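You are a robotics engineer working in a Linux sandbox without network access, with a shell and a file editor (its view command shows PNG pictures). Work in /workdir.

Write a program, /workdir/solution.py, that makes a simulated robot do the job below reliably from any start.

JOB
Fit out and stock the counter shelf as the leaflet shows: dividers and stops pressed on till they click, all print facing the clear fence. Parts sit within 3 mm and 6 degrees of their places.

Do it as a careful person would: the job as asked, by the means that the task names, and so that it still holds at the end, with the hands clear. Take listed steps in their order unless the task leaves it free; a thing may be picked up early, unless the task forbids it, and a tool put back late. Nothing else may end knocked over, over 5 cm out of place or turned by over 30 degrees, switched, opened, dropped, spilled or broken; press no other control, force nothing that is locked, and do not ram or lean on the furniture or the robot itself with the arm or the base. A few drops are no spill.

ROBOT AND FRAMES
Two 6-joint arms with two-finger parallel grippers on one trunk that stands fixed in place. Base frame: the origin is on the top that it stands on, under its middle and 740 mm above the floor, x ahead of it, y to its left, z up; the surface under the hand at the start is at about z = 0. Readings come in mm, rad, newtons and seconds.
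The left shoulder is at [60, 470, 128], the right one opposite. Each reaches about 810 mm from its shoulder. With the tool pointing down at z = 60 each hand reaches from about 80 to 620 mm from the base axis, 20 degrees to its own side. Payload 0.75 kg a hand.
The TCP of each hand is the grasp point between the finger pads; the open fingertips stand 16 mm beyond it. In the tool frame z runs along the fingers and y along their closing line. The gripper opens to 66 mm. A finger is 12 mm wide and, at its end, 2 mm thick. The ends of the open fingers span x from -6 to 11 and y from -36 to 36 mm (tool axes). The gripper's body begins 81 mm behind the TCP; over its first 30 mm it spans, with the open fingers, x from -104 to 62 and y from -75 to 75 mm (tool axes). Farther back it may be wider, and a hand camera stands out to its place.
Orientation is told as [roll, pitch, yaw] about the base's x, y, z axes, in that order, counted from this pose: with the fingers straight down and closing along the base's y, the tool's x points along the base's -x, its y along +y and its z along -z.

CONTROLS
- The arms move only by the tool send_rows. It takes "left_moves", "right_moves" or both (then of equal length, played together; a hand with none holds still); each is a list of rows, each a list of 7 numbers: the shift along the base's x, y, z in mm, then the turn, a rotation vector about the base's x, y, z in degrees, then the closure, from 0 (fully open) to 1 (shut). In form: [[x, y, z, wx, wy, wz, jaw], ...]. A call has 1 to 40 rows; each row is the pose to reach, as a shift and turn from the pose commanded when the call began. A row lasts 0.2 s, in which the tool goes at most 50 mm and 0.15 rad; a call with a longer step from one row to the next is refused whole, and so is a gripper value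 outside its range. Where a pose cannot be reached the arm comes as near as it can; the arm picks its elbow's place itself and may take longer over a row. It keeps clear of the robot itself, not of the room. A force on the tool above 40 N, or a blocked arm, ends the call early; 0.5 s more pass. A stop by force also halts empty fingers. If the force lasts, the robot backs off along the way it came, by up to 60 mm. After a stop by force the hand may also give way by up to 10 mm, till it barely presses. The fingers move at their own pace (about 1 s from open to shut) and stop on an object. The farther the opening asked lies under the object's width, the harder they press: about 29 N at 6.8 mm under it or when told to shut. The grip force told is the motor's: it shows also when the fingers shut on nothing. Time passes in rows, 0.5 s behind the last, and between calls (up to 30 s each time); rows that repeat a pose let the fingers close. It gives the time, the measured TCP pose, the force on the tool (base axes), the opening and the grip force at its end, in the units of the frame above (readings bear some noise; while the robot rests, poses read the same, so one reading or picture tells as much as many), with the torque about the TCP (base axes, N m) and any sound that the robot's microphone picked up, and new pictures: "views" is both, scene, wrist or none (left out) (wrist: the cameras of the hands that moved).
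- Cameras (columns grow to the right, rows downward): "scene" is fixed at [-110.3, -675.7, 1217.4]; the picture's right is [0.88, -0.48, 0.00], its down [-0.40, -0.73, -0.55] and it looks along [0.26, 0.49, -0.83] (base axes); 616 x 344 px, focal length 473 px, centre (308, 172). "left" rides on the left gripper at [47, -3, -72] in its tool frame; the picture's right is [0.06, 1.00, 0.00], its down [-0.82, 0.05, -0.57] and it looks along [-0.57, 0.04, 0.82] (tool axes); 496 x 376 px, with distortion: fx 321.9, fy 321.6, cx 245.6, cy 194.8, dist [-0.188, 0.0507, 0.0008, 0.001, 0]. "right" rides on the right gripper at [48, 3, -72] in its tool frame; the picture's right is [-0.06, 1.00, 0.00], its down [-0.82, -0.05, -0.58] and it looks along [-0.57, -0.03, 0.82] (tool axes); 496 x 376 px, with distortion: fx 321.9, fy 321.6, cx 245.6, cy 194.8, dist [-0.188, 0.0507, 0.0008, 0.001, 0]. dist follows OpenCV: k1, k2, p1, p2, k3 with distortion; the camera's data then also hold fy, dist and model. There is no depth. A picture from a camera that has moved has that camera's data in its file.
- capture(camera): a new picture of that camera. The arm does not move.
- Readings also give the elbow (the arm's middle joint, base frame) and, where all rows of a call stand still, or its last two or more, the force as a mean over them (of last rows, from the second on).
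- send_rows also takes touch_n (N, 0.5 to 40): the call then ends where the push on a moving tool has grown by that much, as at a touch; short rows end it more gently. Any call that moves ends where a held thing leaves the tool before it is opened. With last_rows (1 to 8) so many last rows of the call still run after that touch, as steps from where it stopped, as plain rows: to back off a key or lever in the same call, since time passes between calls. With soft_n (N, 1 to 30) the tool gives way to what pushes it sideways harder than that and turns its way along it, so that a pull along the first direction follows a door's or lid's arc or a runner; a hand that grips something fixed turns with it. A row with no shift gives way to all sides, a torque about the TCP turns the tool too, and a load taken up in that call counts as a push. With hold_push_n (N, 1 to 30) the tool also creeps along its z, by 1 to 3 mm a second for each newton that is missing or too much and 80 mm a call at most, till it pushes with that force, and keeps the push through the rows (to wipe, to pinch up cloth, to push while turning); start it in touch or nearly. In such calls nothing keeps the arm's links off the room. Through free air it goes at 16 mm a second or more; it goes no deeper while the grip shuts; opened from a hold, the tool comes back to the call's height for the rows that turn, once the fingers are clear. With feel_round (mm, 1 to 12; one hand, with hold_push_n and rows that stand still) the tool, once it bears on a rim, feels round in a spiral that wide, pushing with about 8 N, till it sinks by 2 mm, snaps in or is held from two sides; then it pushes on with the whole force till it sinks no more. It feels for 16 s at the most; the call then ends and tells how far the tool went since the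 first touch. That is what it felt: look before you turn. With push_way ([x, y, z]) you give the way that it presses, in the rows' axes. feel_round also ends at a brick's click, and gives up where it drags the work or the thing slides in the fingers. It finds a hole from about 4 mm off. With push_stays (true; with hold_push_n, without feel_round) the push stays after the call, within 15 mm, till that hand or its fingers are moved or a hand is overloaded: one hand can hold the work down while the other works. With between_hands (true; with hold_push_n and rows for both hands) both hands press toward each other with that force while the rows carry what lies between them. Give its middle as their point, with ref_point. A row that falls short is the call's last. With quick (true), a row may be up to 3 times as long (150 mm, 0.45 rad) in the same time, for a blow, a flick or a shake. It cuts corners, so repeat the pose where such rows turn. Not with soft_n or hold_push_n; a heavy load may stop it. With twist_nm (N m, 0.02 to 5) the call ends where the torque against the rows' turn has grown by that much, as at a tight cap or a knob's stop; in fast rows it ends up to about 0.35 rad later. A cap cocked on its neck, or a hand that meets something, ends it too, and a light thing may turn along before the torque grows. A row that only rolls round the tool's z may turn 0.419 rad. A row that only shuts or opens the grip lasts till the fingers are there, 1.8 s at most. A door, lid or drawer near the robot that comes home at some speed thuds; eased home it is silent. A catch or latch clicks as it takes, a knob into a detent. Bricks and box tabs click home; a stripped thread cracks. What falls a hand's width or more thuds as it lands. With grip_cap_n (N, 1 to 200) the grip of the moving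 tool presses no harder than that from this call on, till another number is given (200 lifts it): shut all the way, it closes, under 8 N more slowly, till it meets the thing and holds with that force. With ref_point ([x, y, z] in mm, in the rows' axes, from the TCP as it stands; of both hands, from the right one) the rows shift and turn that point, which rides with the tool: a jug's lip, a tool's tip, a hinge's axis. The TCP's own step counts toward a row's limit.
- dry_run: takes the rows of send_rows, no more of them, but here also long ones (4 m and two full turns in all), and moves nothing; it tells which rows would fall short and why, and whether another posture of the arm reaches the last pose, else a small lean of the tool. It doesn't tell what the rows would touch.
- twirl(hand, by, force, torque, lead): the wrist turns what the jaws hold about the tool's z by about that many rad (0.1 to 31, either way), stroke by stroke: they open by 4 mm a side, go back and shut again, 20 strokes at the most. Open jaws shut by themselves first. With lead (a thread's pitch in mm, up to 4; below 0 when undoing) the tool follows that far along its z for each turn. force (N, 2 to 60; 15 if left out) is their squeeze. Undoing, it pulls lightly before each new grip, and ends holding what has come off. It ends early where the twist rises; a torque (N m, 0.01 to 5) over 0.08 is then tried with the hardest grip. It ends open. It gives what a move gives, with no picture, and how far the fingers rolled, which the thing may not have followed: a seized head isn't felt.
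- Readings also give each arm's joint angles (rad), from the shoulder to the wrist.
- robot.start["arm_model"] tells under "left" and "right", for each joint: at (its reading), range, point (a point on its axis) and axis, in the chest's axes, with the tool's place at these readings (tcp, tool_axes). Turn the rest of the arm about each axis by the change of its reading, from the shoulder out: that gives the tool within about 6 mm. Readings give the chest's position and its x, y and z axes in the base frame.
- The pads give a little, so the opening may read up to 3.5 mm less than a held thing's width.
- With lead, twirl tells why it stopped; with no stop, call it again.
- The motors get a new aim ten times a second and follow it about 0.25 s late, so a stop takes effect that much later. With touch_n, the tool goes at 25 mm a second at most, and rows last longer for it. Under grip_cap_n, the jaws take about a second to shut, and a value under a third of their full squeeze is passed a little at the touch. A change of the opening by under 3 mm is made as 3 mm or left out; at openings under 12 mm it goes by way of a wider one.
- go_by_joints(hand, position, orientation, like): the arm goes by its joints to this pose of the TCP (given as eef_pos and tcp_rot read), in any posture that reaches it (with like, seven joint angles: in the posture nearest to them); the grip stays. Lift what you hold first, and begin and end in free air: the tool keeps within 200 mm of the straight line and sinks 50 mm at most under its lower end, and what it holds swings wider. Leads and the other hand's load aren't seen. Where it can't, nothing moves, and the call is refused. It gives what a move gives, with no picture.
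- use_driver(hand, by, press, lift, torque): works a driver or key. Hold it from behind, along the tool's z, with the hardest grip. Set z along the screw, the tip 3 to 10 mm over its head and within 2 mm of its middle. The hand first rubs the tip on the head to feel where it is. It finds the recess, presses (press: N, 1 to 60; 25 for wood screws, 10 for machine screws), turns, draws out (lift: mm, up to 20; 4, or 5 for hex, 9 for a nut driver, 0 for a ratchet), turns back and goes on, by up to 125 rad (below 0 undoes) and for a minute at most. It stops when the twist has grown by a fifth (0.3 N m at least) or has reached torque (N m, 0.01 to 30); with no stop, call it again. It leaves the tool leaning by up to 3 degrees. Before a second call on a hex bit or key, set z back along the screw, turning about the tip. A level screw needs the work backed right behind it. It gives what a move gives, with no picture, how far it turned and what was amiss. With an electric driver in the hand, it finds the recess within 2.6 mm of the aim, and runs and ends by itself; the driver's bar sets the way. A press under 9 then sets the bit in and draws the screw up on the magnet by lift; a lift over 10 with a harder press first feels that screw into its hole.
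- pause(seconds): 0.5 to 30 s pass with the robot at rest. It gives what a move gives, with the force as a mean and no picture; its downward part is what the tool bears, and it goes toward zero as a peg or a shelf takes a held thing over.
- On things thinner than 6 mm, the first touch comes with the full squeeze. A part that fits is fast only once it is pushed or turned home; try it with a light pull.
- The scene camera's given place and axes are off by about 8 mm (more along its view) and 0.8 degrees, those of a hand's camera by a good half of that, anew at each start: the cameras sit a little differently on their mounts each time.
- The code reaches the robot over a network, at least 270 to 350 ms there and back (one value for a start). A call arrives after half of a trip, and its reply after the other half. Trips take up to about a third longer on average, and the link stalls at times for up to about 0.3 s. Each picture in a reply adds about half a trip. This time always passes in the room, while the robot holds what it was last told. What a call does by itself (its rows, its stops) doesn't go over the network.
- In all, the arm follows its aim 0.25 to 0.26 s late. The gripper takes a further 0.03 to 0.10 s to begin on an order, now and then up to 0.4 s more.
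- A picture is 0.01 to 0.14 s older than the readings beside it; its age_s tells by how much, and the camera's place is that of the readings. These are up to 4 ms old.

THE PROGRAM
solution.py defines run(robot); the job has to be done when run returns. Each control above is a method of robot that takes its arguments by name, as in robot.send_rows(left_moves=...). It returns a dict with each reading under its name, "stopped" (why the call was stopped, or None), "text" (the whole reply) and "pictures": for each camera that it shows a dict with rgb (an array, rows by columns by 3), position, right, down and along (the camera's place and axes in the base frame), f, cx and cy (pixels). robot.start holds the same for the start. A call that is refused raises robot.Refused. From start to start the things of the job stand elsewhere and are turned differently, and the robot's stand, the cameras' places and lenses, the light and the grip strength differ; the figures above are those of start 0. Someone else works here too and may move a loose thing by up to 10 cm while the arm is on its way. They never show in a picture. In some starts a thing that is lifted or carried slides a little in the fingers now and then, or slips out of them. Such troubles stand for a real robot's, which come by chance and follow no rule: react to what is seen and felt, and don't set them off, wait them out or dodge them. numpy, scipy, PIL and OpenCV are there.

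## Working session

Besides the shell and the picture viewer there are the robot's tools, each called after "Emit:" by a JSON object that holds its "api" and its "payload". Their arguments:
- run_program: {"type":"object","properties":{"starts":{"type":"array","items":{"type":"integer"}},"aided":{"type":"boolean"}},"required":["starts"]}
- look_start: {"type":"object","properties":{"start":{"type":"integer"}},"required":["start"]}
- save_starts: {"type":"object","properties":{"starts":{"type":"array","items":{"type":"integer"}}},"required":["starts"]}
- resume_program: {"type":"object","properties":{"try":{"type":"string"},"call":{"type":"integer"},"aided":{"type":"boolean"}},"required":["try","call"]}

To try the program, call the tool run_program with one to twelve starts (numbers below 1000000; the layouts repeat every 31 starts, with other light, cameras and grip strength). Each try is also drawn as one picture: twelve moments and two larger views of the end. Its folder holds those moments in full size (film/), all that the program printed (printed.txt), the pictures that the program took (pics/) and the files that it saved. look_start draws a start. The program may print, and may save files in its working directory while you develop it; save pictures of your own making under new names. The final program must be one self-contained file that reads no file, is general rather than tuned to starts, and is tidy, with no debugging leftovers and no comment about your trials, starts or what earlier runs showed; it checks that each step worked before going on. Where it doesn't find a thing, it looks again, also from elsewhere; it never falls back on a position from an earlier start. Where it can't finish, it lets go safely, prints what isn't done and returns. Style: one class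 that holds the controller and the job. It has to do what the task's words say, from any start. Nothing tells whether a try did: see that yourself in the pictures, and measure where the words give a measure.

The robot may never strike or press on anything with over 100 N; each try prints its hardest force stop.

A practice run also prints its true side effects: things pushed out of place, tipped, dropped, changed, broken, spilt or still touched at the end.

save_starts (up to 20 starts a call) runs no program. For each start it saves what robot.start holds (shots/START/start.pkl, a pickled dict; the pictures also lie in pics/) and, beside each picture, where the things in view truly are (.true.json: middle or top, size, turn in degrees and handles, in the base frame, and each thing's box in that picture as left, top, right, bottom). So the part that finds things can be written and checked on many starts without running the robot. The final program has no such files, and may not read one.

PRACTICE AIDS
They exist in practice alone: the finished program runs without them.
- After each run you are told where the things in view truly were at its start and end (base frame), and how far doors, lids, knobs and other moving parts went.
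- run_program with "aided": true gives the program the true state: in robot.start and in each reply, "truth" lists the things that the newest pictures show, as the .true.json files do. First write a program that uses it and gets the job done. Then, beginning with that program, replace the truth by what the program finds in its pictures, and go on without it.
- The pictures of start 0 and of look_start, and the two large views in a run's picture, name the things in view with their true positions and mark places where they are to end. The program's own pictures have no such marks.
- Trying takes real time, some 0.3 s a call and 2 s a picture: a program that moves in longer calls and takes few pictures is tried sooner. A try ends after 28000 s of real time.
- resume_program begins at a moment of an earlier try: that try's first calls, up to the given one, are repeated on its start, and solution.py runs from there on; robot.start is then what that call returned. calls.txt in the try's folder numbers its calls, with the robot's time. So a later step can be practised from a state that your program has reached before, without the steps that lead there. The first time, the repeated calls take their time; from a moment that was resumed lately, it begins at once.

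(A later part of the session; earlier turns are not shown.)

```bash
cd /workdir && cat src/f_job.py
```

```text
    # ------------------------------------------------------------ planning

    def doubt(self, hand, T):
        """The added cost of a tool pose near those at which something has gone wrong or had to be set down."""
        return DOUBT * sum(other is hand and pose_gap(T, at) < 30 for other, at in self.setbacks)

    def holds(self, thing, poses, grasps, rise=RISE, hands=None, releasing=False):
        """The holds (hand, grasp, pose on the shelf) in which a hand can come down at these poses, easiest first."""
        solids, found, tight = np.array(self.solids(thing)), [], 0
        for grasp, hand, T in itertools.product(grasps, hands or self.hands, poses):
            opening = grasp.width + RELEASE if releasing else grasp.opening
            q = reaching_joints(hand.arm, T @ grasp.pose, opening, solids, rise)
            if q is not None and (not cramped(hand.arm, q) or (tight < 16 and self.permits(hand, q))):
                found.append(Record(hand=hand, grasp=grasp, seat=inverse(self.shelf.pose) @ T,
                                    cost=grasp.cost + strain(q) + self.doubt(hand, T @ grasp.pose)))
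                tight += cramped(hand.arm, q)
        return by_cost(found)

    def beginnings(self, thing, grasps=grasps_at):
        T = self.pose_of(thing)
        held = [Record(hand=hand, grasp=hand.grasp, cost=0.0) for hand in self.hands if hand.held is thing]
        return held or self.holds(thing, [T], grasps(thing.kind, T))

    def endings(self, thing, seat):
        kind, rise = thing.kind, HOLDS[thing.kind].hover
        goals = [self.shelf.pose @ seat @ way for way in EITHER_WAY[:2 - (kind in PRINTED)]]
        found = [hold for hand in self.hands if hand.held is thing and fit_to_insert(kind, hand.grasp)
                 for hold in self.holds(thing, goals, [hand.grasp], rise, [hand], True)]
        grasps = [grasp for grasp in STANDING_GRASPS[kind] if fit_to_insert(kind, grasp)]
        return by_cost(found + self.holds(thing, goals, grasps, rise, None, True))

    def bare_spots(self, thing, rest, gap):
        """Poses on the bare table at which the thing can be in this rest, with this gap to all others."""
        cells = plan_cells((60, -540), (560, 330), 0, 6)
        bare = cv2.morphologyEx(np.uint8(bare_table(self.views, cells) > .55), cv2.MORPH_CLOSE, np.ones((3, 3)))
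        room = 6 * cv2.distanceTransform(np.pad(bare, 1), cv2.DIST_L2, 3)[1:-1, 1:-1]
        spots = cells[::5, ::5][room[::5, ::5] > 12 + .6 * norm(SHAPES[thing.kind].high[:2])]
        solids = np.array(self.solids() if gap > 50 else self.solids(thing))
        for spot in sorted(spots, key=lambda spot: norm(spot[:2] - (280, 0))):
            for degrees in range(0, 360, 30):
                T = on_table(*spot[:2], degrees) @ rest
                if clearance(solids_of(thing.kind, T), solids, gap + 1) > gap:
                    yield T

    def relay(self, thing, firsts, takers, cost, gap=18):
        """The way to a spot on the table where one of the takers (holds), if any are named, can take the thing up."""
        solids = np.array(self.solids(thing))

        def serves(hold, T, room):
            arm, tool = hold.hand.arm, T @ hold.grasp.pose
            q = reaching_joints(arm, tool, hold.grasp.opening, solids, room=room)
            return q is not None and not (cramped(arm, q) or strain(q) or self.doubt(hold.hand, tool))

        if firsts and not (takers and thing.kind in PANELS):
            for T in itertools.islice(self.bare_spots(thing, firsts[0].grasp.rest, gap), 900):
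                rest = next((taker.grasp.cost + taker.cost for taker in takers[:8] if serves(taker, T, 8)), None)
                for first in firsts[:8] if rest is not None or not takers else ():
                    if serves(first, T, 6):
                        return make_way(thing, cost + first.cost + (rest or 0), first, spot=T)
        return make_way(thing)

    def meetings(self, thing, giver, taker):
        return (T for T in meeting_poses(thing.kind, giver, taker, np.array(self.solids(thing)))
                if not self.doubt(giver.hand, T @ giver.grasp.pose))

    def passing(self, thing, firsts, lasts, limit):
        """The cheapest way from one hand to the other that costs less than the limit."""
        pairs = [(first, last) for first, last in itertools.product(firsts, lasts)
                 if first.hand is not last.hand and DETOUR + first.cost + last.cost < limit]
        pairs.sort(key=lambda pair: pair[0].cost + pair[1].cost)
        for first, last in itertools.islice((pair for pair in pairs[:40000] if can_share(*pair)), 30):
            if next(self.meetings(thing, first, last), None) is not None:
                return make_way(thing, DETOUR + first.cost + last.cost, first, last)
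        return make_way(thing)

    def best_way(self, thing, firsts, lasts):
        """The cheapest way from a first hold to a last: direct, by a spot on the table, or from hand to hand."""
        way = cheapest(make_way(thing, first.cost + last.cost, first, last)
                       for first, last in itertools.product(firsts, lasts)
                       if first.hand is last.hand and first.grasp is last.grasp)
        if firsts and stands(firsts[0].grasp.rest) and DETOUR + firsts[0].cost + lasts[0].cost < way.cost:
            way = cheapest([way, self.relay(thing, firsts, lasts, DETOUR)])
        return cheapest([way, self.passing(thing, [first for first in firsts if first.grasp.square], lasts, way.cost)])

    def detours(self, thing, firsts, lasts):
        """Ways that only prepare the next step: for the other hand to take the thing, or to make room round it."""
        T = self.pose_of(thing)
        if firsts:
            other = self.other(firsts[0].hand)
            takers = [Record(hand=other, grasp=grasp, cost=grasp.cost, seat=None)
                      for grasp in grasps_at(thing.kind, firsts[0].grasp.rest)]
            yield self.relay(thing, firsts, takers, HARD + lasts[0].cost)
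            backs = [last for last in lasts if last.hand is not other][:60]
            givers_back = [taker for taker in takers if any(can_share(taker, last) for last in backs)]
            way = self.passing(thing, firsts[:120], givers_back, np.inf)
            yield make_way(thing, way.cost + HARD + lasts[0].cost, way.first, way.last)
        if any(hand.held for hand in self.hands):
            return
        for blocker in self.things:
            if blocker is not thing and blocker.kind in PLACES and blocker.base is None and not blocker.lost:
                if norm(blocker.pose[:2, 3] - T[:2, 3]) < 240:
                    blocker.lost = True
                    cost = self.best_way(thing, self.beginnings(thing), lasts).cost
                    blocker.lost = False
                    if cost < HARD:
                        yield self.relay(blocker, self.beginnings(blocker), [], 1.5 * DETOUR + cost, 75)
        if not firsts:
            yield self.relay(thing, self.beginnings(thing, skewed_grasps), lasts, HARD)

    def rescue(self, thing, lasts):
        """The way for a part that lies askew: by any grasp to the other hand or, failing that, onto the table."""
        firsts = self.beginnings(thing, loose_grasps)[:120]
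        takers = [Record(hand=hand, grasp=grasp, cost=HARD + grasp.cost, seat=None)
                  for hand in self.hands for grasp in STANDING_GRASPS[thing.kind]]
        lies_well = firsts and grasps_at(thing.kind, firsts[0].grasp.rest)
        return cheapest([self.best_way(thing, firsts, lasts), self.passing(thing, firsts, takers, np.inf),
                         self.relay(thing, firsts, [], HARD if lies_well else 3 * HARD)])

    def next_of(self, kind):
        """The parts of this kind that come next: one in a hand, else any that sit badly, else all loose ones."""
        loose = [thing for thing in self.things if thing.kind == kind and not thing.lost and not thing.home]
        held = [hand.held for hand in self.hands if hand.held]
        return held or [thing for thing in loose if lowest(solids_of(kind, self.pose_of(thing))) > DECK - 6] or loose

    def plan(self, kind):
        """The best next move for a part of this kind, beginning with the seat that is hardest to reach."""
        things = self.next_of(kind)
        require(things, f'a {kind} was not found')
        require(not self.shelf.lost, 'the shelf was not found')
        if way := self.shelf_shift():
            return way
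        if things[0].kind not in self.lacking():
            return self.way_aside(things[0])
        kind = things[0].kind
        if not things[0].print_known:
            self.read_print(things[0])
        choices = [lasts for seat in self.free_seats(kind) if (lasts := self.endings(things[0], seat))]
        require(choices, f'no hand reaches the place of the {kind}')
        lasts = min(choices, key=lambda lasts: (lasts[0].cost > DETOUR, len(lasts)))
        starts = sorted(((thing, self.beginnings(thing)) for thing in things), key=lambda start: -len(start[1]))
        way = make_way(None)
        for thing, firsts in starts:
            if way.cost > DETOUR + lasts[0].cost:
                way = cheapest([way, self.best_way(thing, firsts, lasts)])
        if way.cost > HARD + lasts[0].cost:
            way = cheapest([way, *self.detours(*starts[0], lasts)])
        if way.first is None:
            way = self.rescue(starts[0][0], lasts)
        if way.first is None and things[0].base is None:
            self.lose(things[CHANCE.integers(len(things))])
        require(way.first, f'there is no way to bring the {kind} to its place')
        return way

    def way_aside(self, thing):
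        """The way for a held thing to a free spot on the table or, for a panel, back into its holder if it can."""
        firsts = self.beginnings(thing)
        for way in EITHER_WAY if thing.kind in PANELS else ():
            rack = self.holder.pose @ RACKED[thing.kind] @ way
            if cheapest(self.holds(thing, [rack], [firsts[0].grasp], RISE, [firsts[0].hand], True)).cost < DOUBT:
                return make_way(thing, 0.0, firsts[0], spot=rack)
        way = cheapest(self.relay(thing, firsts, [], 1 / gap, gap) for gap in (75, 18))
        require(way.first, f'there is no room to set the {thing.kind} down')
        return way

    def seats_cost(self, shelf):
        """How hard the hardest of the free seats is to reach with the shelf at this pose."""
        solids = np.array([*self.fixtures, *shelf @ self.shape_of(self.shelf).solids])

        def cost_of(kind, seat):
            cost, rise = 2 * HARD, HOLDS[kind].hover
            for grasp, hand in itertools.product(STANDING_GRASPS[kind], self.hands):
                if grasp.cost < cost and fit_to_insert(kind, grasp):
                    q = reaching_joints(hand.arm, shelf @ seat @ grasp.pose, grasp.width + RELEASE, solids, rise)
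                    cost = cost if q is None else min(cost, grasp.cost + strain(q))
            return cost

        return max(cost_of(kind, seat) for kind in PLACES for seat in self.free_seats(kind))

    def shelf_shift(self):
        """The way to slide the shelf a little, held by a rail, if one of its seats is all but out of reach."""
        if any(hand.held for hand in self.hands) or any(thing.home for thing in self.things) or self.unslid[2:]:
            return None
        cost, solids = self.seats_cost(self.shelf.pose), np.array(self.solids(self.shelf))
        origin, shelf = [*self.unslid, self.shelf.pose][0], self.shape_of(self.shelf).solids
        spots = [origin @ shift(*apply(about('z', degrees), (part * SHELF_LEEWAY, 0, 0)))
                 for part in (1, .8, .6) for degrees in range(0, 360, 20) if cost > HARD / 2]
        way = cheapest(make_way(None, self.seats_cost(spot) + norm((spot - origin)[:3, 3]) / 6, spot=spot)
                       for spot in spots if clearance(spot @ shelf, solids) > 8)
        for hold in self.beginnings(self.shelf) if way.cost < cost - DOUBT else ():
            if reaching_joints(hold.hand.arm, way.spot @ hold.grasp.pose, hold.grasp.opening, solids) is not None:
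                return make_way(self.shelf, way.cost, hold, spot=way.spot)
        return None

    # ------------------------------------------------------------ handling

    def grips(self, hand):
        return max(1.0, hand.grasp.width - 6) < hand.opening < hand.grasp.width + (4 if hand.grasp.square else 14)

    def close_on(self, hand, thing, grasp):
        """Takes the open fingers to the thing, shuts them on it and tells its pose in the hand."""
        goal = self.pose_of(thing) @ grasp.pose
        require(self.glide(hand, goal, 8) and norm(hand.force) < 22, f'the way to the {thing.kind} is blocked')
        self.settle(hand, goal, within=FAIR)
        T, hand.grasp = self.pose_of(thing), grasp
        in_hand = inverse(self.pose_of(hand)) @ T
        self.set_opening(hand, 0, grip_cap_n=GRIPS.get(thing.kind, 200))
        self.send(hand, [hand.aim] * 2)
        if not self.grips(hand):
            self.set_opening(hand, grasp.opening)
            require(False, f'the fingers missed the {thing.kind}')
        return pinched(in_hand, grasp) if grasp.square else in_hand

    def carry(self, hand, thing, in_hand):
        hand.held, hand.grasp, thing.base, thing.pose = thing, held_grasp(hand.grasp, in_hand), hand, in_hand

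    def let_go(self, hand, way):
        """Opens the fingers a little and draws them back by this shift."""
        hand.held = None
        self.relax(hand)
        self.set_opening(hand, hand.grasp.width + RELEASE if hand.grasp.square else hand.grasp.opening)
        self.glide(hand, shift(*way) @ self.pose_of(hand))

    def approach(self, hand, goal, height):
        """Begins an attempt at this tool pose: the other hand makes room, and this one comes to that height over it."""
        self.attempt = hand, goal
        self.park(self.other(hand))
        require(self.travel(hand, drawn_up(goal, height)), f'the {hand.name} hand has not got through')

    def take_hold(self, hand, thing, grasp):
        """Comes over the thing, looks at it from there till two looks agree, and grasps it."""
        if hand.opening > grasp.opening:
            self.set_opening(hand, grasp.opening)
        self.approach(hand, self.pose_of(thing) @ grasp.pose, RISE)
        self.set_opening(hand, grasp.opening)
        self.expect(self.capture(hand), thing)
        for _ in range(3):
            goal = self.pose_of(thing) @ grasp.pose
            require(self.glide(hand, drawn_up(goal, .7 * RISE)), f'the {thing.kind} is out of reach')
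            self.settle(hand, drawn_up(goal, .7 * RISE), within=FAIR)
            self.expect(self.capture(hand), thing)
            if norm(apply(self.pose_of(thing) @ grasp.pose, TIP) - apply(goal, TIP)) < 4:
                return self.close_on(hand, thing, grasp)
        self.lose(thing)
        raise RuntimeError(f'the looks at the {thing.kind} disagree')

    def pick_up(self, hand, thing, grasp):
< truncated lines 248-291 >
...ISE)):
            require(move(taker, self.pose_of(thing) @ grasp.pose @ shift(z=-back)), f'no path to the held {thing.kind}')
            require(self.refit([self.capture(taker)], thing, spread, 14), f'the held {thing.kind} is not seen')
        self.carry(taker, thing, self.close_on(taker, thing, grasp))
        self.let_go(giver, -RISE * self.pose_of(giver)[:3, 2])
        self.park(giver)

    def set_down(self, hand, spot):
        thing = hand.held
        self.approach(hand, spot @ inverse(thing.pose), RISE)
        self.look_at_load(hand, [self.capture(hand)])
        for height in (6, -2):
            self.glide(hand, shift(z=height) @ spot @ inverse(thing.pose), 8)
        self.put(thing, shift(*(self.pose_of(thing) - spot)[:2, 3]) @ spot, None)
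        self.let_go(hand, UP * RISE)
        self.setbacks.append(self.attempt)

    # ------------------------------------------------------------ fitting

    def over(self, hand, seat, height):
        """The tool's pose that holds its load this high over the seat."""
        return self.shelf.pose @ shift(z=height) @ seat @ inverse(hand.held.pose)

    def height_over(self, thing, seat):
        return (inverse(self.shelf.pose @ seat) @ self.pose_of(thing))[2, 3]

    def call_witness(self, hand, target, axis, earlier=()):
        """A view by the other hand along this axis of the load, with the shelf if it can, unlike the earlier ones."""
        thing, T, shelf = hand.held, self.pose_of(hand.held), self.shape_of(self.shelf)
        round_load, round_shelf, load = self.solids(thing), self.solids(self.shelf), SHAPES[thing.kind]
        lower_part = shape_from(load.rows[load.points[:, 2] < 92], load.solids)

        def worth(view):
            in_line = .1 + abs(T[:3, axis] @ unit(view.pose[:3, 3] - target))
            return (in_line ** 2 * view_worth(view, lower_part, T, round_load) * (100 + apart(view, earlier))
                    * (.2 + view_worth(view, shelf, self.shelf.pose, round_shelf)) ** .5)

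        return self.look_at(target, worth)

    def call_witnesses(self, hand, seat, earlier):
        """Views of the load over its seat: onto its face and, as the tall header may lean, first along that."""
        axes, target = (0, 1) if hand.held.kind == 'header' else (1,), apply(self.shelf.pose @ seat, 15 * UP)
        return [view for axis in axes if (view := self.call_witness(hand, target, axis, earlier))]

    def look_at_panel(self, hand):
        """Measures a held panel face on, by the other hand: it sags and slides, and its own hand sees only its edge."""
        thing = hand.held
        middle = apply(self.pose_of(thing), SHAPES[thing.kind].middle)
        if thing.kind in PANELS and (witness := self.call_witness(hand, middle, 1)):
            self.register(witness, self.shelf)
            self.refit([witness], thing, PANEL_IN_HAND, 40)
            hand.grasp = held_grasp(hand.grasp, thing.pose)

    def measure(self, hand, witnesses):
        """Corrects the poses of the shelf and of the hand's load by its own view and those of any witnesses."""
        own, items = self.capture(hand), (hand.held, self.shelf)
        if len(visible_samples(own, self.shape_of(self.shelf), self.shelf.pose, self.solids(self.shelf))) > 80:
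            self.expect(own, self.shelf)
        elif witnesses and self.register(aligned := Record(**vars(witnesses[-1])), hand.held):
            if self.refit([aligned], self.shelf, ON_TABLE):
                witnesses[-1].pose = aligned.pose
            else:
                self.expect(witnesses[-1], self.shelf)
        witnesses = [view for view in witnesses if self.register(view, self.shelf)]
        self.look_at_load(hand, [own, *witnesses])
        if witnesses:
            bodies = [Record(shape=self.shape_of(item), pose=self.pose_of(item), guess=self.pose_of(item),
                             spread=spread, blockers=self.solids(item))
                      for item, spread in zip(items, (IN_HAND, NEAR_GUESS))]
            fit_together(own, witnesses, bodies, self.pose_of(hand) @ shift(*TIP), FREE)
            for item, body in zip(items, bodies):
                self.put(item, body.pose, item.base)

    def press(self, hand, seat, force, sway=0.0):
        """Pushes the load straight down on its seat with this force; the wrist can sway it round a circle meanwhile."""
        q = solve_joints(hand.arm, self.over(hand, seat, self.height_over(hand.held, seat)), hand.q)
        q = hand.q if q is None else q
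        J = jacobian_at(hand.arm, q, hand.held.pose[:3, 3])
        aim = q + hand.lead - J[2] * force / 1000 / STIFFNESS
        circle = [sway * np.array([np.cos(t), np.sin(t)]) for t in np.linspace(0, 2 * np.pi, 11) if sway]
        swayed = [aim + np.r_[0, 0, 0, np.linalg.lstsq(J[:2, 3:5], point, rcond=.1)[0], 0] for point in circle]
        self.send(hand, [aim, *swayed, aim, aim])

    def enter(self, hand, seat, end):
        """Lowers the load into its place, feeling round for it. False if it stays on the rim.

        A panel can go in by the corner at one end first; that is then slid to the end of the slot.
        """
        thing, entry = hand.held, HOLDS[hand.held.kind].entry
        first, inside = tipped(thing.kind, seat, end, 4), entry - 3.5 - 4 * abs(end)
        self.glide(hand, self.over(hand, first, entry + 3), 6)
        corner = apply(thing.pose, (end * SHAPES[thing.kind].high[0], 0, 0))
        self.settle(hand, self.over(hand, first, entry + 3), corner)
        self.glide(hand, self.over(hand, first, inside - .5), 3)
        force = 7
        for sway in (0, 2, 3.5):
            if self.height_over(thing, first) > inside:
                self.press(hand, first, force, sway)
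                force += 4 * (thing.kind in PANELS and hand.force[2] < 4)
        entered = self.clicked or self.height_over(thing, first) < inside
        if entered and end:
            self.glide(hand, self.over(hand, tipped(thing.kind, seat, end, -3), inside), 3)
            self.glide(hand, self.over(hand, seat @ shift(2 * end), entry - 9), 3)
        return entered

    def push_home(self, hand, seat, witnesses):
        """Presses harder and harder till the load clicks; one that has no catch is lowered till it stands."""
        if hand.held.kind in CLICKING:
            for force in (10, 16, 21, 26, 31, 36, 42, 48):
                if not self.clicked and hand.force[2] < 30:
                    self.press(hand, seat, force, 1.0 * (force > 30))
            return self.clicked
        for height in (*range(HOLDS[hand.held.kind].entry - 10, 3, -6), -2):
            if self.height_over(hand.held, seat) < height + 10:
                self.glide(hand, self.over(hand, seat, height), 4)
        for force in (8, 12):
            if self.height_over(hand.held, seat) > 3 and hand.force[2] < 4:
                self.press(hand, seat, force)
        self.measure(hand, [self.capture(view.hand) for view in witnesses[:1]])
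        if hand.held.kind in PACK_SIZES and self.height_over(hand.held, seat) < 4:
            self.settle(hand, self.over(hand, seat, -.7), hand.held.pose[:3, 3], STANDING)
        return self.in_place(hand.held, seat)

    def in_place(self, thing, seat):
        T, (a, b, _) = inverse(self.shelf.pose @ seat) @ self.pose_of(thing), SHAPES[thing.kind].high
        return (norm(T[:2, 3]) < (2.4 if thing.kind in PACK_SIZES else 4.5) and norm(turn_vector(T)) < .085
                and apply(T, rectangle(0, 0, a, b, 0))[:, 2].max() < (2.5 if thing.kind in CLICKING else 6))

    def sits_right(self, thing, seat, views):
        """Measures a part that has been let go on the shelf, and tells whether it's in its place."""
        self.put(thing, self.pose_of(thing), None)
        views = [view for view in views if view and self.register(view, self.shelf)]
        if views and not self.refit(views, thing, ON_SHELF):
            self.lose(thing)
            return False
        self.put(thing, self.pose_of(thing), self.shelf)
        thing.lost = False
        if thing.kind in PRINTED and print_evidence(views, thing.kind, self.pose_of(thing), self.solids(thing)) < -.3:
            thing.print_known = False
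        return thing.print_known and self.in_place(thing, seat)

    def insert(self, hand, seat):
        thing, hold = hand.held, HOLDS[hand.held.kind]
        self.approach(hand, self.over(hand, seat, 0), hold.hover)
        self.measure(hand, [])
        self.look_at_panel(hand)
        require(clearance(self.over(hand, seat, 0) @ GRIPPER_BODY, self.solids(thing)) > 0,
                f'the {thing.kind} has turned too far in the fingers')
        if thing.kind in PACK_SIZES:
            self.glide(hand, self.over(hand, seat, hold.hover - 8))
            self.settle(hand, self.over(hand, seat, hold.hover - 8), thing.pose[:3, 3], FAIR)
        require(self.glide(hand, self.over(hand, seat, hold.entry + 9), 8), f'the place of the {thing.kind} is blocked')
        witnesses, self.clicked = [], False
        for end, aside in PANEL_TRIES if thing.kind in PANELS else [(0, 0)] * 6:
            witnesses, aim = self.call_witnesses(hand, seat, witnesses), seat @ shift(y=aside)
            self.measure(hand, witnesses)
            if self.enter(hand, aim, end) and self.push_home(hand, aim, witnesses):
                break
            self.relax(hand)
            self.glide(hand, self.over(hand, seat, hold.entry + 7), 6)
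        else:
            require(False, f'the {thing.kind} does not go home')
        off = (inverse(self.shelf.pose) @ self.pose_of(thing) - seat)[:2, 3]
        thing.base, thing.pose = self.shelf, shift(*off) @ seat if thing.kind in PACK_SIZES else seat
        self.let_go(hand, UP * RISE)
        thing.home = self.clicked or self.sits_right(thing, seat, [self.capture(each) for each in self.hands
                                                                   if each is hand or witnesses])
        require(thing.home, f'the {thing.kind} does not sit right')

    def review(self):
        """Looks over the printed parts, or over all if a catch was heard to let go."""
        popped, self.popped = self.popped, False
        for thing in self.things:
            if thing.home and (popped or thing.kind in PRINTED):
                seat = min((place @ way for place in PLACES[thing.kind] for way in EITHER_WAY),
                           key=lambda T: norm(T - thing.pose))
                T, views = thing.pose, []
                for _ in range(2):
                    views.append(self.view_of(thing, views))
                    thing.base, thing.pose = self.shelf, T
                    if self.sits_right(thing, seat, views):
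                        break
                else:
                    thing.home = False

    # ------------------------------------------------------------ the job

    def free_seats(self, kind):
        taken = [thing.pose[0, 3] for thing in self.things if thing.kind == kind and thing.home]
        return [seat for seat in PLACES[kind] if all(abs(seat[0, 3] - x) > 10 for x in taken)]

    def lacking(self):
        """The kinds of part that the first unfinished step of the leaflet still lacks."""
        return next(filter(None, ([kind for kind in step if self.free_seats(kind)] for step in STEPS)), [])

    def pick_cost(self, kind):
        things = [thing for thing in self.next_of(kind) if thing.kind == kind]
        return cheapest(hold for thing in things for hold in self.beginnings(thing)).cost

    def advance(self, kind):
        """Brings one part to its place, or a step nearer to that."""
        way = self.plan(kind)
        hand, thing = way.first.hand, way.thing
        if thing is self.shelf:
            return self.slide_shelf(hand, way.first.grasp, way.spot)
        if hand.held is None:
            self.pick_up(hand, thing, way.first.grasp)
        if way.spot is not None:
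            return self.set_down(hand, way.spot)
        if way.last.hand is not hand:
            self.hand_over(hand, way.last)
        return way.last.seat is None or self.insert(way.last.hand, way.last.seat)

    def back_off(self):
        """After a trouble: notes what has left the fingers, and lifts the hands clear."""
        self.setbacks += [self.attempt] if self.attempt else []
        for hand in self.hands:
            if hand.held and not self.grips(hand):
                self.lose(hand.held)
                hand.held = None
            elif hand.held:
                hand.held.pose = inverse(hand.grasp.pose)
            if lowest(self.pose_of(hand) @ hand_solids(hand)) < FLOOR:
                self.relax(hand)
                self.glide(hand, shift(z=RISE) @ self.pose_of(hand))

    def recover(self):
        """Backs off and looks for what is lost."""
        self.back_off()
        if any(thing.lost for thing in self.things if thing.kind in PANELS) and not self.inspect(self.holder):
            self.lose(self.holder)
        for thing in self.things:
            if thing.lost and (thing.kind not in PLACES or thing.kind in self.lacking()):
                self.search_again(thing)

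    def fit_next(self):
        self.attempt, kinds = None, self.lacking()
        self.advance(min(kinds, key=self.pick_cost) if kinds[1:] else kinds[0])
        if self.popped or (kinds[0] in PRINTED and not any(self.free_seats(kind) for kind in kinds)):
            self.review()

    def put_down(self, hand):
        """Frees the hand of its load: at a good spot, or else where it is, once it has been lowered till it touches."""
        for _ in range(3):
            if hand.held and not self.succeeds(lambda: self.set_down(hand, self.way_aside(hand.held).spot)):
                self.succeeds(self.back_off)
        if hand.held:
            height = lowest(self.pose_of(hand) @ hand_solids(hand))
            self.glide(hand, shift(z=-height) @ self.pose_of(hand), 5, touch_n=8)
            self.put(hand.held, self.pose_of(hand.held), None)
            self.let_go(hand, UP * RISE)

    def succeeds(self, action):
        try:
            action()
        except (RuntimeError, ValueError, LookupError, self.robot.Refused) as trouble:
            print(f'Trouble: {trouble}.')
            return False
        return True

    def work(self):
        patience, fitted = PATIENCE * self.succeeds(self.survey), 0
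        while patience > 0 and self.lacking():
            patience -= 1
            if not self.succeeds(self.fit_next):
                self.succeeds(self.recover)
            if (count := sum(thing.home for thing in self.things)) > fitted:
                patience, fitted = PATIENCE, count
        for hand in self.hands:
            self.succeeds(lambda hand=hand: self.put_down(hand))
            self.succeeds(lambda hand=hand: self.park(hand))
        undone = [f'{count} x {kind}' for kind in PLACES if (count := len(self.free_seats(kind)))]
        print(f'Not done: {", ".join(undone)}.' if undone else 'The shelf is fitted out and stocked.')


def run(robot):
    ShelfFitter(robot).work()
```

```bash
cd /workdir && sed -n 245,295p src/f_job.py && cat src/e_control.py
```

```text
        raise RuntimeError(f'the looks at the {thing.kind} disagree')

    def pick_up(self, hand, thing, grasp):
        thing.trail = [self.pose_of(thing)]
        self.carry(hand, thing, self.take_hold(hand, thing, grasp))
        require(self.glide(hand, shift(z=RISE) @ self.pose_of(hand), 8) and self.grips(hand),
                f'the {thing.kind} was not lifted')
        if thing.kind in PANELS:
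            self.glide(hand, shift(z=RISE) @ self.pose_of(hand))

    def slide_shelf(self, hand, grasp, spot):
        """Draws the shelf toward the spot by a rail, harder till it moves, and bears some of its weight meanwhile."""
        self.take_hold(hand, self.shelf, grasp)
        self.unslid.append(self.shelf.pose)
        start, way, gone, force = self.pose_of(hand), (spot - self.shelf.pose)[:3, 3] * (1, 1, 0), 0.0, 10
        for _ in range(30):
            q = nearest_joints(hand.arm, shift(*gone * unit(way)) @ start, hand.q, np.inf)
            push = force * unit(way) + 7 * UP
            if not self.send(hand, [q + hand.lead + push @ jacobian_at(hand.arm, q, TIP)[:3] / 1000 / STIFFNESS] * 2):
                break
            last, gone = gone, (self.pose_of(hand) - start)[:3, 3] @ unit(way)
            force += .4 * (min(5, (norm(way) - gone) / 3) - (gone - last))
            if gone > norm(way) - 5 or force > 33:
                break
        self.shelf.pose = shift(*gone * unit(way)) @ self.shelf.pose
        self.let_go(hand, UP * RISE)
        self.expect(self.capture(hand), self.shelf)

    def look_at_load(self, hand, views):
        """Corrects the pose of what the hand holds by these views, the first of which is its own."""
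        thing = hand.held
        require(self.grips(hand), f'the {thing.kind} has left the fingers')
        for scale, tries in ((.25, 4), (1, 12), (3, 40))[len(views) > 1:]:
            if self.refit(views, thing, IN_HAND * (scale, 1, scale, 1, scale, 1), tries):
                break
        hand.grasp = held_grasp(hand.grasp, thing.pose)

    def hand_over(self, giver, hold):
        thing, taker, grasp = giver.held, hold.hand, hold.grasp
        meeting = next(self.meetings(thing, Record(hand=giver, grasp=giver.grasp), hold), None)
        require(meeting is not None, f'the hands cannot meet at the {thing.kind}')
        self.approach(giver, meeting @ giver.grasp.pose, 0)
        self.look_at_load(giver, [self.capture(giver)])
        self.look_at_panel(giver)
        self.set_opening(taker, grasp.opening)
        spread = PANEL_EDGE_ON if thing.kind in PANELS else IN_OTHER_HAND
        for move, back in ((self.travel, 1.5 * RISE), (self.glide, .8 * RISE)):
            require(move(taker, self.pose_of(thing) @ grasp.pose @ shift(z=-back)), f'no path to the held {thing.kind}')
            require(self.refit([self.capture(taker)], thing, spread, 14), f'the held {thing.kind} is not seen')
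        self.carry(taker, thing, self.close_on(taker, thing, grasp))
        self.let_go(giver, -RISE * self.pose_of(giver)[:3, 2])


# ---------------------------------------------------------------- the controller and the job

class ShelfFitter:
    def __init__(self, robot):
        self.robot, self.hands, self.clicked, self.popped, self.unslid = robot, [], False, False, []
        for name in HANDS:
            model = make_arm(robot.start['arm_model'][name], np.array(robot.start['chest position']))
            self.hands.append(Record(name=name, model=model, arm=model, errors=np.zeros(12), jaw=0.0,
                                     lead=np.zeros(6), held=None, grasp=None))
        self.read(robot.start)
        for hand in self.hands:
            hand.aim, hand.sight = hand.q.copy(), make_view(robot.start['pictures'][hand.name])
            hand.camera = inverse(self.pose_of(hand)) @ hand.sight.pose
        self.body = TRUNK + [solid(shift(*hand.model.points[1][:2]), (-a, -a, 0), (a, a, top))
                             for hand in self.hands for a, top in ((72, 12), (48, 165))]
        self.fixtures, self.views = self.body + UNSEEN_TABLE, []
        self.permitted, self.attempt, self.setbacks = {}, None, []
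        self.shelf, self.holder = make_thing('shelf'), make_thing('holder')
        self.things = [self.shelf, self.holder,
                       *[make_thing(kind, self.holder, T) for kind, T in RACKED.items()],
                       *[make_thing(kind) for kind in (*PACK_SIZES, *CLICKING) for _ in PLACES[kind]]]

    # ------------------------------------------------------------ where things are

    def other(self, hand):
        return self.hands[hand is self.hands[0]]

    def pose_of(self, item):
        """The pose of a hand's tool or of a thing."""
        if item is None:
            return np.eye(4)
        return forward(item.arm, item.q)[0] if hasattr(item, 'arm') else self.pose_of(item.base) @ item.pose

    def put(self, thing, T, base):
        thing.base, thing.pose = base, rigid(inverse(self.pose_of(base)) @ T)

    def lose(self, thing):
        self.put(thing, self.pose_of(thing), None)
        thing.lost, thing.home, thing.searches, thing.trail = True, False, 0, [thing.pose, *thing.trail[:1]]

    def shape_of(self, thing):
        """The thing's shape with all that it carries."""
        shape = SHAPES[thing.kind]
        for part in self.things:
            if part.base is thing:
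                shape = joined(shape, SHAPES[part.kind], part.pose)
        return shape

    def solids(self, *but):
        """The fixtures and all things whose place is known, but for these and what they carry."""
        unknown = [*but, *[thing for thing in self.things if thing.lost]]
        return self.fixtures + [box for thing in self.things
                                if not any(item is thing or item is thing.base for item in unknown)
                                for box in solids_of(thing.kind, self.pose_of(thing))]

    def solids_of_arm(self, hand):
        return arm_solids(hand.arm, hand.q, hand.opening)

    def floor(self):
        """The height that a travelling hand keeps: above all things whose place is unknown."""
        return max([FLOOR] + [self.shape_of(thing).high[2] + 12 for thing in self.things if thing.lost])

    # ------------------------------------------------------------ moving

    def read(self, reply):
        self.reply = reply
        self.clicked |= 'snap' in str(reply.get('heard'))
        self.popped |= 'pop' in str(reply.get('heard'))
        for hand in self.hands:
            R = Rotation.from_euler('xyz', reply[f'{hand.name}_tcp_rot']).as_matrix()
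            q = np.array(reply[f'{hand.name}_joint angles'])[JOINTS]
            T, J, _ = forward(hand.model, q)
            error = difference(pose(R, reply[f'{hand.name}_eef_pos']) @ DOWN, T) * POSE_WEIGHTS
            J = J * POSE_WEIGHTS[:, None]
            hand.q = q + np.linalg.solve(J.T @ J + 25 * np.eye(6), J.T @ error)
            hand.opening = reply[f'{hand.name}_opening']
            hand.force = np.array(reply[f'{hand.name}_contact_force'])

    def send(self, hand, aims, **options):
        """Commands these joint angles in turn. False if the arm was stopped."""
        aims = [np.r_[min(aim[0], WIDEST_SWING + .003), aim[1:]] for aim in aims]
        aims = [q for a, b in zip([hand.aim, *aims], aims) for q in spaced(hand.model, [a, b], 46)]
        for first in range(0, len(aims), 40):
            rows = rows_to(hand.model, hand.aim, aims[first:first + 40], hand.jaw)
            self.read(self.robot.send_rows(**{f'{hand.name}_moves': rows}, **options))
            hand.aim = aims[first + len(rows) - 1]
            if self.reply['stopped'] or ('out of reach' in self.reply['text'] and np.abs(hand.aim - hand.q).max() > .1):
                hand.aim = hand.q.copy()
                return False
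        return True

    def permits(self, hand, q):
        """Whether the robot lets the arm come down into this posture, with a little to spare."""
        way = [raised(hand.arm, q, height, pull) for height, pull in ((60, -30), (30, 3), (14, 3), (-3, 3))]
        if any(waypoint is None for waypoint in way):
            return False
        key = hand.name, *q.round(2)
        if key not in self.permitted:
            rows = rows_to(hand.model, hand.aim, [*spaced(hand.model, [hand.q, way[0]], 90), *way[1:]], hand.jaw)
            short = self.robot.dry_run(**{f'{hand.name}_moves': rows})['text'].split('(')[0]
            self.permitted[key] = not any(f' {len(rows) - back}' in short for back in range(3))
        return self.permitted[key]

    def follow(self, hand, waypoints, pace=40.0, **options):
        """Leads the joints along the waypoints, pace mm a row, with each aim ahead by the joint's dead band."""
        start, lead, aims = hand.q, hand.lead, []
        hand.aim, path = start + lead, spaced(hand.model, [start, *waypoints], pace)
        for before, q in zip([start, *path], path):
            lead = np.clip(lead + 8 * (q - before), -DEAD_BAND, DEAD_BAND)
            aims.append(q + lead)
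        done = self.send(hand, aims + aims[-1:], **options)
        slack = np.clip(hand.aim - hand.q, -.8 * DEAD_BAND, .8 * DEAD_BAND)
        stuck = (np.abs(hand.q - start) < .002) & (np.abs(path - start).max() < .3)
        hand.lead = np.where(stuck, slack, lead) if done else np.zeros(6)
        return done

    def glide(self, hand, goal, pace=12.0, **options):
        """Takes the tool to the goal in a straight line."""
        line = straight_line(hand.arm, hand.q, goal)
        return line is not None and self.follow(hand, line, pace, **options)

    def settle(self, hand, goal, point=TIP, within=FINE):
        """Trims the joints till the point, given in the tool's frame, lies at its goal. The wrist does most."""
        for _ in range(8):
            error = difference(goal @ shift(*point), self.pose_of(hand) @ shift(*point)) / within
            if np.abs(error).max() < 1:
                return True
            J = jacobian_at(hand.arm, hand.q, point) / np.array(within)[:, None]
            step = np.linalg.solve(J.T @ J + np.diag(1 / TRIM ** 2), J.T @ error)
            against = (step * hand.lead < 0) & (np.abs(step) < .35 * DEAD_BAND)
            step = np.linalg.solve(J.T @ J + np.diag(1 / TRIM ** 2 + 1e9 * against), J.T @ error)
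            if not self.follow(hand, [hand.q + step], 12) or norm(hand.force) > 14:
                return False
        return False

    def relax(self, hand):
        """Ends the push of a hand that bears on something."""
        self.send(hand, [hand.q + hand.lead])

    def set_opening(self, hand, opening, **options):
        if abs(hand.jaw - (1 - opening / FULL_OPENING)) > .005:
            hand.jaw = float(1 - opening / FULL_OPENING)
            self.send(hand, [hand.aim] * 2, **options)

    def travel(self, hand, goal):
        """Takes the hand round all obstacles to the goal, a pose or joint angles."""
        q = goal if goal.ndim == 1 else natural_joints(hand.arm, goal)
        solids = self.solids(hand) + self.solids_of_arm(self.other(hand))
        route = None if q is None else find_route(hand.arm, hand_solids(hand), hand.q, q, solids, self.floor())
        return route is not None and self.follow(hand, route)

    def park(self, hand):
        T = tool_pose((330, SIDE[hand.name] * 520, 330), 0)
        return norm(self.pose_of(hand)[:3, 3] - T[:3, 3]) < 40 or self.travel(hand, T)

    # ------------------------------------------------------------ looking

    def capture(self, hand):
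        view = make_view(self.robot.capture(camera=hand.name)['pictures'][hand.name])
        view.hand, view.q, view.others = hand, hand.q.copy(), self.solids_of_arm(self.other(hand))
        view.pose = self.pose_of(hand) @ hand.camera
        view.covered = finger_cover(view, self.pose_of(hand), hand.opening)
        return view

    def find_fingers(self, hand):
        """Measures where the open fingers stand before the hand's camera, by their outline alone."""
        view, T = self.capture(hand), self.pose_of(hand)
        view.rgb = np.maximum(view.rgb, np.uint8(min(1.5 * np.median(view.rgb[view.covered].max(1)), 70)))
        hand.sight.covered, view.covered = view.covered, np.zeros_like(view.covered)
        fit = best_fit([view], finger_edges(hand.opening), T, T, (7, 5, 9, .006, .006, .006), 30, WIDE)
        if fit.score > .7:
            hand.camera = inverse(fit.pose) @ T @ hand.camera
            hand.arm = corrected_arm(hand, hand.errors)
        return fit.score > .7

    def look_from(self, hand, poses):
        """A view from the first of these tool poses that the hand gets to, or None."""
        for T in poses:
            if self.travel(hand, T):
                return self.capture(hand)
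        return None

    def look_at(self, target, worth):
        """A view of the target by an empty hand, from where a picture would have the greatest worth; or None."""
        options = []
        for hand in self.hands:
            if hand.held is None:
                busy = self.solids_of_arm(self.other(hand)) if self.other(hand).held else []
                solids, gripper = np.array(self.solids() + busy), gripper_solids(FULL_OPENING)
                for azimuth, (elevation, distance) in OUTLOOKS:
                    q = natural_joints(hand.arm, looking_pose(hand, target, distance, azimuth, elevation))
                    room = None if q is None else arm_room(hand.arm, gripper, q, solids)
                    if room and room.gap > 35 and room.height > self.floor() - 10:
                        view = Record(**{**vars(hand.sight), 'pose': room.pose @ hand.camera, 'others': busy})
                        options.append((worth(view), hand, q))
        for value, hand, q in sorted(options, key=lambda option: -option[0])[:8]:
            if self.other(hand).held is None:
                self.park(self.other(hand))
            if value > 0 and self.travel(hand, q):
                self.set_opening(hand, FULL_OPENING)
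                return self.capture(hand)
        return None

    def refit(self, views, thing, spread, tries=8):
        """Corrects the thing's pose by the views. False if they don't show it near there."""
        T, shape = self.pose_of(thing), self.shape_of(thing)
        held = any(thing.base is hand for hand in self.hands)
        level = shift(*apply(T, SHAPES[thing.kind].middle)) @ about('z', heading(T))
        frame = self.pose_of(thing.base) @ shift(*TIP) if held else level
        guesses = [T] if thing.print_known else [T, *look_alikes(thing.kind, T)]
        fit = max((best_fit(views, shape, guess, frame, spread, tries, WIDE, self.solids(thing)) for guess in guesses),
                  key=lambda fit: fit.score)
        seen = fit.score > LEAST_SCORE and fit.count > 15
        if seen:
            self.put(thing, fit.pose, thing.base)
        return seen

    def register(self, view, thing):
        """Corrects the view's pose by a thing. False if it doesn't show the thing."""
        T = self.pose_of(thing)
        fit = best_fit([view], self.shape_of(thing), T, view.pose, 1.5 * TRUE_VIEW, 6, WIDE, self.solids(thing))
        seen = fit.score > LEAST_SCORE and fit.count > (100 if thing is self.shelf else 40)
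        if seen:
            view.pose = T @ inverse(fit.pose) @ view.pose
        return seen

    def sweep(self, hand, stations):
        """Views of the table from stations given as radius and azimuth about the shoulder, and the hand's roll."""
        views, side = [], SIDE[hand.name]
        for radius, azimuth, roll in stations:
            place = apply(on_table(*hand.model.points[1][:2], -side * azimuth), (radius, 0, 305))
            views.append(self.look_from(hand, [tool_pose(place, -side * (azimuth + roll))]))
        self.park(hand)
        return [view for view in views if view]

    # ------------------------------------------------------------ taking stock

    def survey(self):
        """Calibrates the hands and looks over the table."""
        for hand in self.hands:
            self.park(hand)
        for hand in self.hands:
            for yaw in (0, -60, 60):
                if self.travel(hand, tool_pose((300, SIDE[hand.name] * 400, 320), yaw * SIDE[hand.name])):
                    if self.find_fingers(hand):
                        break
            views = self.sweep(hand, SURVEY)
            hand.table = table_tint(views)
            self.views += views
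        if not self.calibrate():
            self.survey_again()
            require(self.calibrate(), 'the shelf was not found')
        self.fixtures = self.body + find_leaflets(self.views) + find_racks(self.views)
        self.find_lost(self.views)
        if any(thing.lost for thing in self.things):
            count = len(self.views)
            self.survey_again()
            self.find_lost(self.views)
            self.find_lost(self.views[count:])

    def survey_again(self):
        for hand in self.hands:
            self.park(self.other(hand))
            self.views += self.sweep(hand, SECOND_SURVEY)

    def calibrate(self):
        """Finds the shelf and, from how the cameras see it, the errors of both arms."""
        shape, trials = SHAPES['shelf'], []
        for _, place in likely_places('shelf', self.views, 1):
            for view, way in itertools.product(best_views(self.views, shape, place, [], 3), EITHER_WAY):
                fit = best_fit([view], shape, place @ way, view.pose, ROUGH_VIEW, 10, WIDE)
                trials.append((fit.score, place @ way))
        if not trials or max(score for score, _ in trials) < .55:
            return False
        shelf = max(trials, key=lambda trial: trial[0])[1]
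        for hand in self.hands:
            middle = shelf[:3, 3] + UP * DECK
            x, y, _ = middle - hand.model.points[1]
            for azimuth, elevation, distance in SHELF_VIEWS:
                azimuth = np.degrees(np.arctan2(y, x)) - SIDE[hand.name] * azimuth
                view = self.look_from(hand, [looking_pose(hand, middle, distance + more, azimuth, elevation - more / 8)
                                             for more in (0, 60, 130, 200)])
                self.views += [view] if view else []
            self.park(hand)
        sightings = {}
        for count, tries, spread in ((3, 12, ROUGH_VIEW), (6, 5, ROUGH_VIEW / 3), (14, 1, ROUGH_VIEW / 6)):
            for hand in self.hands:
                for view in best_views([v for v in self.views if v.hand is hand], shape, shelf, [], count):
                    if id(view) not in sightings:
                        fit = best_fit([view], shape, shelf, view.pose, spread, tries, WIDE[2 * (tries == 1):])
                        fit = fit_shape([view], shape, fit.pose, fit.pose, FREE, (3, 2))
                        if fit.score > .55 and fit.count > 300:
                            sightings[id(view)] = make_sighting(view, fit)
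            if not sightings:
                return False
            errors, shelf, _ = fit_errors(self.hands, list(sightings.values()), shelf)
            for hand, own in zip(self.hands, errors):
                hand.errors, hand.arm = own, corrected_arm(hand, own)
            for view in self.views:
                view.pose = forward(view.hand.arm, view.q)[0] @ view.hand.camera
        self.shelf.pose, self.shelf.lost = shelf, False
        return all(sum(s.hand is hand for s in sightings.values()) >= 3 for hand in self.hands)

    def accept(self, thing, T):
        """Gives a lost thing this pose if a close look bears that out."""
        thing.pose, thing.lost, thing.print_known = T, False, thing.kind not in PRINTED
        thing.lost = not self.inspect(thing)
        return not thing.lost

    def find_lost(self, views):
        """Places the lost things where the views suggest them on the table."""
        for kind in SEARCHES:
            alike = [thing for thing in self.things if thing.kind == kind]
            lost = [thing for thing in alike if thing.lost]
            for fit in search(kind, self.shape_of(lost[0]), views, 2 * len(alike) + 1, self.solids()) if lost else []:
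                taken = kind in PLACES and clearance(solids_of(kind, fit.pose), self.solids()) < -4
                if lost and fit.score > .25 and not taken and self.accept(lost[-1], fit.pose):
                    lost.pop()

    def view_of(self, thing, earlier=()):
        """A close view of the thing, from elsewhere than the earlier ones; or None."""
        T, shape, blockers = self.pose_of(thing), self.shape_of(thing), self.solids(thing)
        return self.look_at(apply(T, shape.middle),
                            lambda view: view_worth(view, shape, T, blockers) * apart(view, earlier))

    def inspect(self, thing):
        """Takes a close look at the thing. False if it isn't there."""
        view = self.view_of(thing)
        return view is not None and self.refit([view], thing, spread_at(thing.kind, self.pose_of(thing)))

    def views_round(self, spot):
        """Three views from above that together show most of what lies round the spot."""
        (cells, odds), views = cells_round(spot, 36), []
        cells, shown, solids = cells + 15 * UP, np.zeros(len(cells)), self.solids()

        def showing(view):
            return in_sight(view, cells) & ~hidden(view.pose[:3, 3], cells, solids + view.others)

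        def worth(view):
            steep = -view.pose[2, 2] / norm(view.pose[:3, 3] - spot) ** .5
            return showing(view) @ (odds * .6 ** shown) * apart(view, views) * steep

        while len(views) < 3 and (view := self.look_at(spot, worth)):
            self.shelf.lost or self.register(view, self.shelf)
            views.append(view)
            shown += showing(view)
        return views

    def search_again(self, thing):
        """Looks for a lost thing: round where it was last, then along and off its way, and all over the table."""
        thing.searches += 1
        if not thing.trail or thing.searches % 4 == 3:
            for hand in self.hands:
                self.park(hand)
            return self.find_lost([view for hand in self.hands if hand.held is None
                                   for view in self.sweep(hand, SURVEY + SECOND_SURVEY)])
        last, first = [apply(T, SHAPES[thing.kind].middle) * (1, 1, 0) for T in (thing.trail[0], thing.trail[-1])]
        back = min(1, 30 / (1 + norm(first - last))) if thing.searches == 1 else CHANCE.random()
        spot = last + back * (first - last) + CHANCE.normal(size=3) * (40, 40, 0) * (thing.searches - 1) ** .5
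        views = self.views_round(spot)
        known = [(SHAPES[other.kind], self.pose_of(other), self.solids(other)) for other in self.things
                 if not other.lost and not getattr(other.base, 'lost', False)]
        fits = hunt(thing.kind, self.shape_of(thing), views, spot, known, self.solids()) if views else []
        guesses = [fit for fit in fits[:2] if fit.score > (.2 if SHAPES[thing.kind].colour else .5)]
        if thing.kind in PANELS:
            slots = self.holder.pose @ RACKED[thing.kind], self.shelf.pose @ PLACES[thing.kind][0]
            guesses += [Record(pose=shift(z=4) @ T, score=.5) for T in slots if norm(T[:3, 3] - last) < 90]
        return any(self.accept(thing, nearest_alike(thing.kind, guess.pose, thing.trail[0]))
                   for guess in sorted(guesses, key=lambda guess: -guess.score))

    def read_print(self, thing):
        """Looks at the thing's faces till it is sure of its front and its top, and turns its pose to suit."""
        kind, T, blockers, views = thing.kind, self.pose_of(thing), self.solids(thing), []

        def worth(view):
            way = view.pose[:3, 3] - apply(T, SHAPES[kind].middle)
            shown = len(face_points(view, kind, T, np.sign(way @ T[:3, 1]), blockers))
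            return shown * abs(way @ T[:3, 1]) * apart(view, views) / norm(way) ** 1.5

        for least_front, least_upright in ((.4, .1), (.4, .1), (.3, .05), (.25, 0)):
            views.append(self.look_at(apply(T, SHAPES[kind].high * (0, 0, .6)), worth))
            require(views[-1], f'the faces of the {kind} cannot be seen')
            self.expect(views[-1], thing)
            T = self.pose_of(thing)
            front = print_evidence(views, kind, T, blockers)
            upright = upright_evidence(views, kind, T, blockers) if kind in PACK_SIZES else 1
            if abs(front) > least_front and abs(upright) >= least_upright:
                facing = spun(kind, T, 'z', 180 * (front < 0))
                self.put(thing, spun(kind, facing, 'y', 180 * (upright < -.05)), thing.base)
                thing.print_known = True
                return
        raise RuntimeError(f'the print on the {kind} cannot be made out')

    def expect(self, view, thing):
        """Corrects the pose of a thing that stands on the table, or of what it stands in; else that is lost."""
        whole = thing.base if thing.base is self.holder or thing.home else thing
        spread = PANEL_EDGE_ON if whole.kind in PANELS else spread_at(whole.kind, self.pose_of(whole))
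        if not self.refit([view], whole, spread):
            self.lose(whole)
        require(not whole.lost, f'the {whole.kind} is not where it was')
        if whole is self.holder and SHAPES[thing.kind].colour:
            self.refit([view], thing, IN_SLOT, 12)
```

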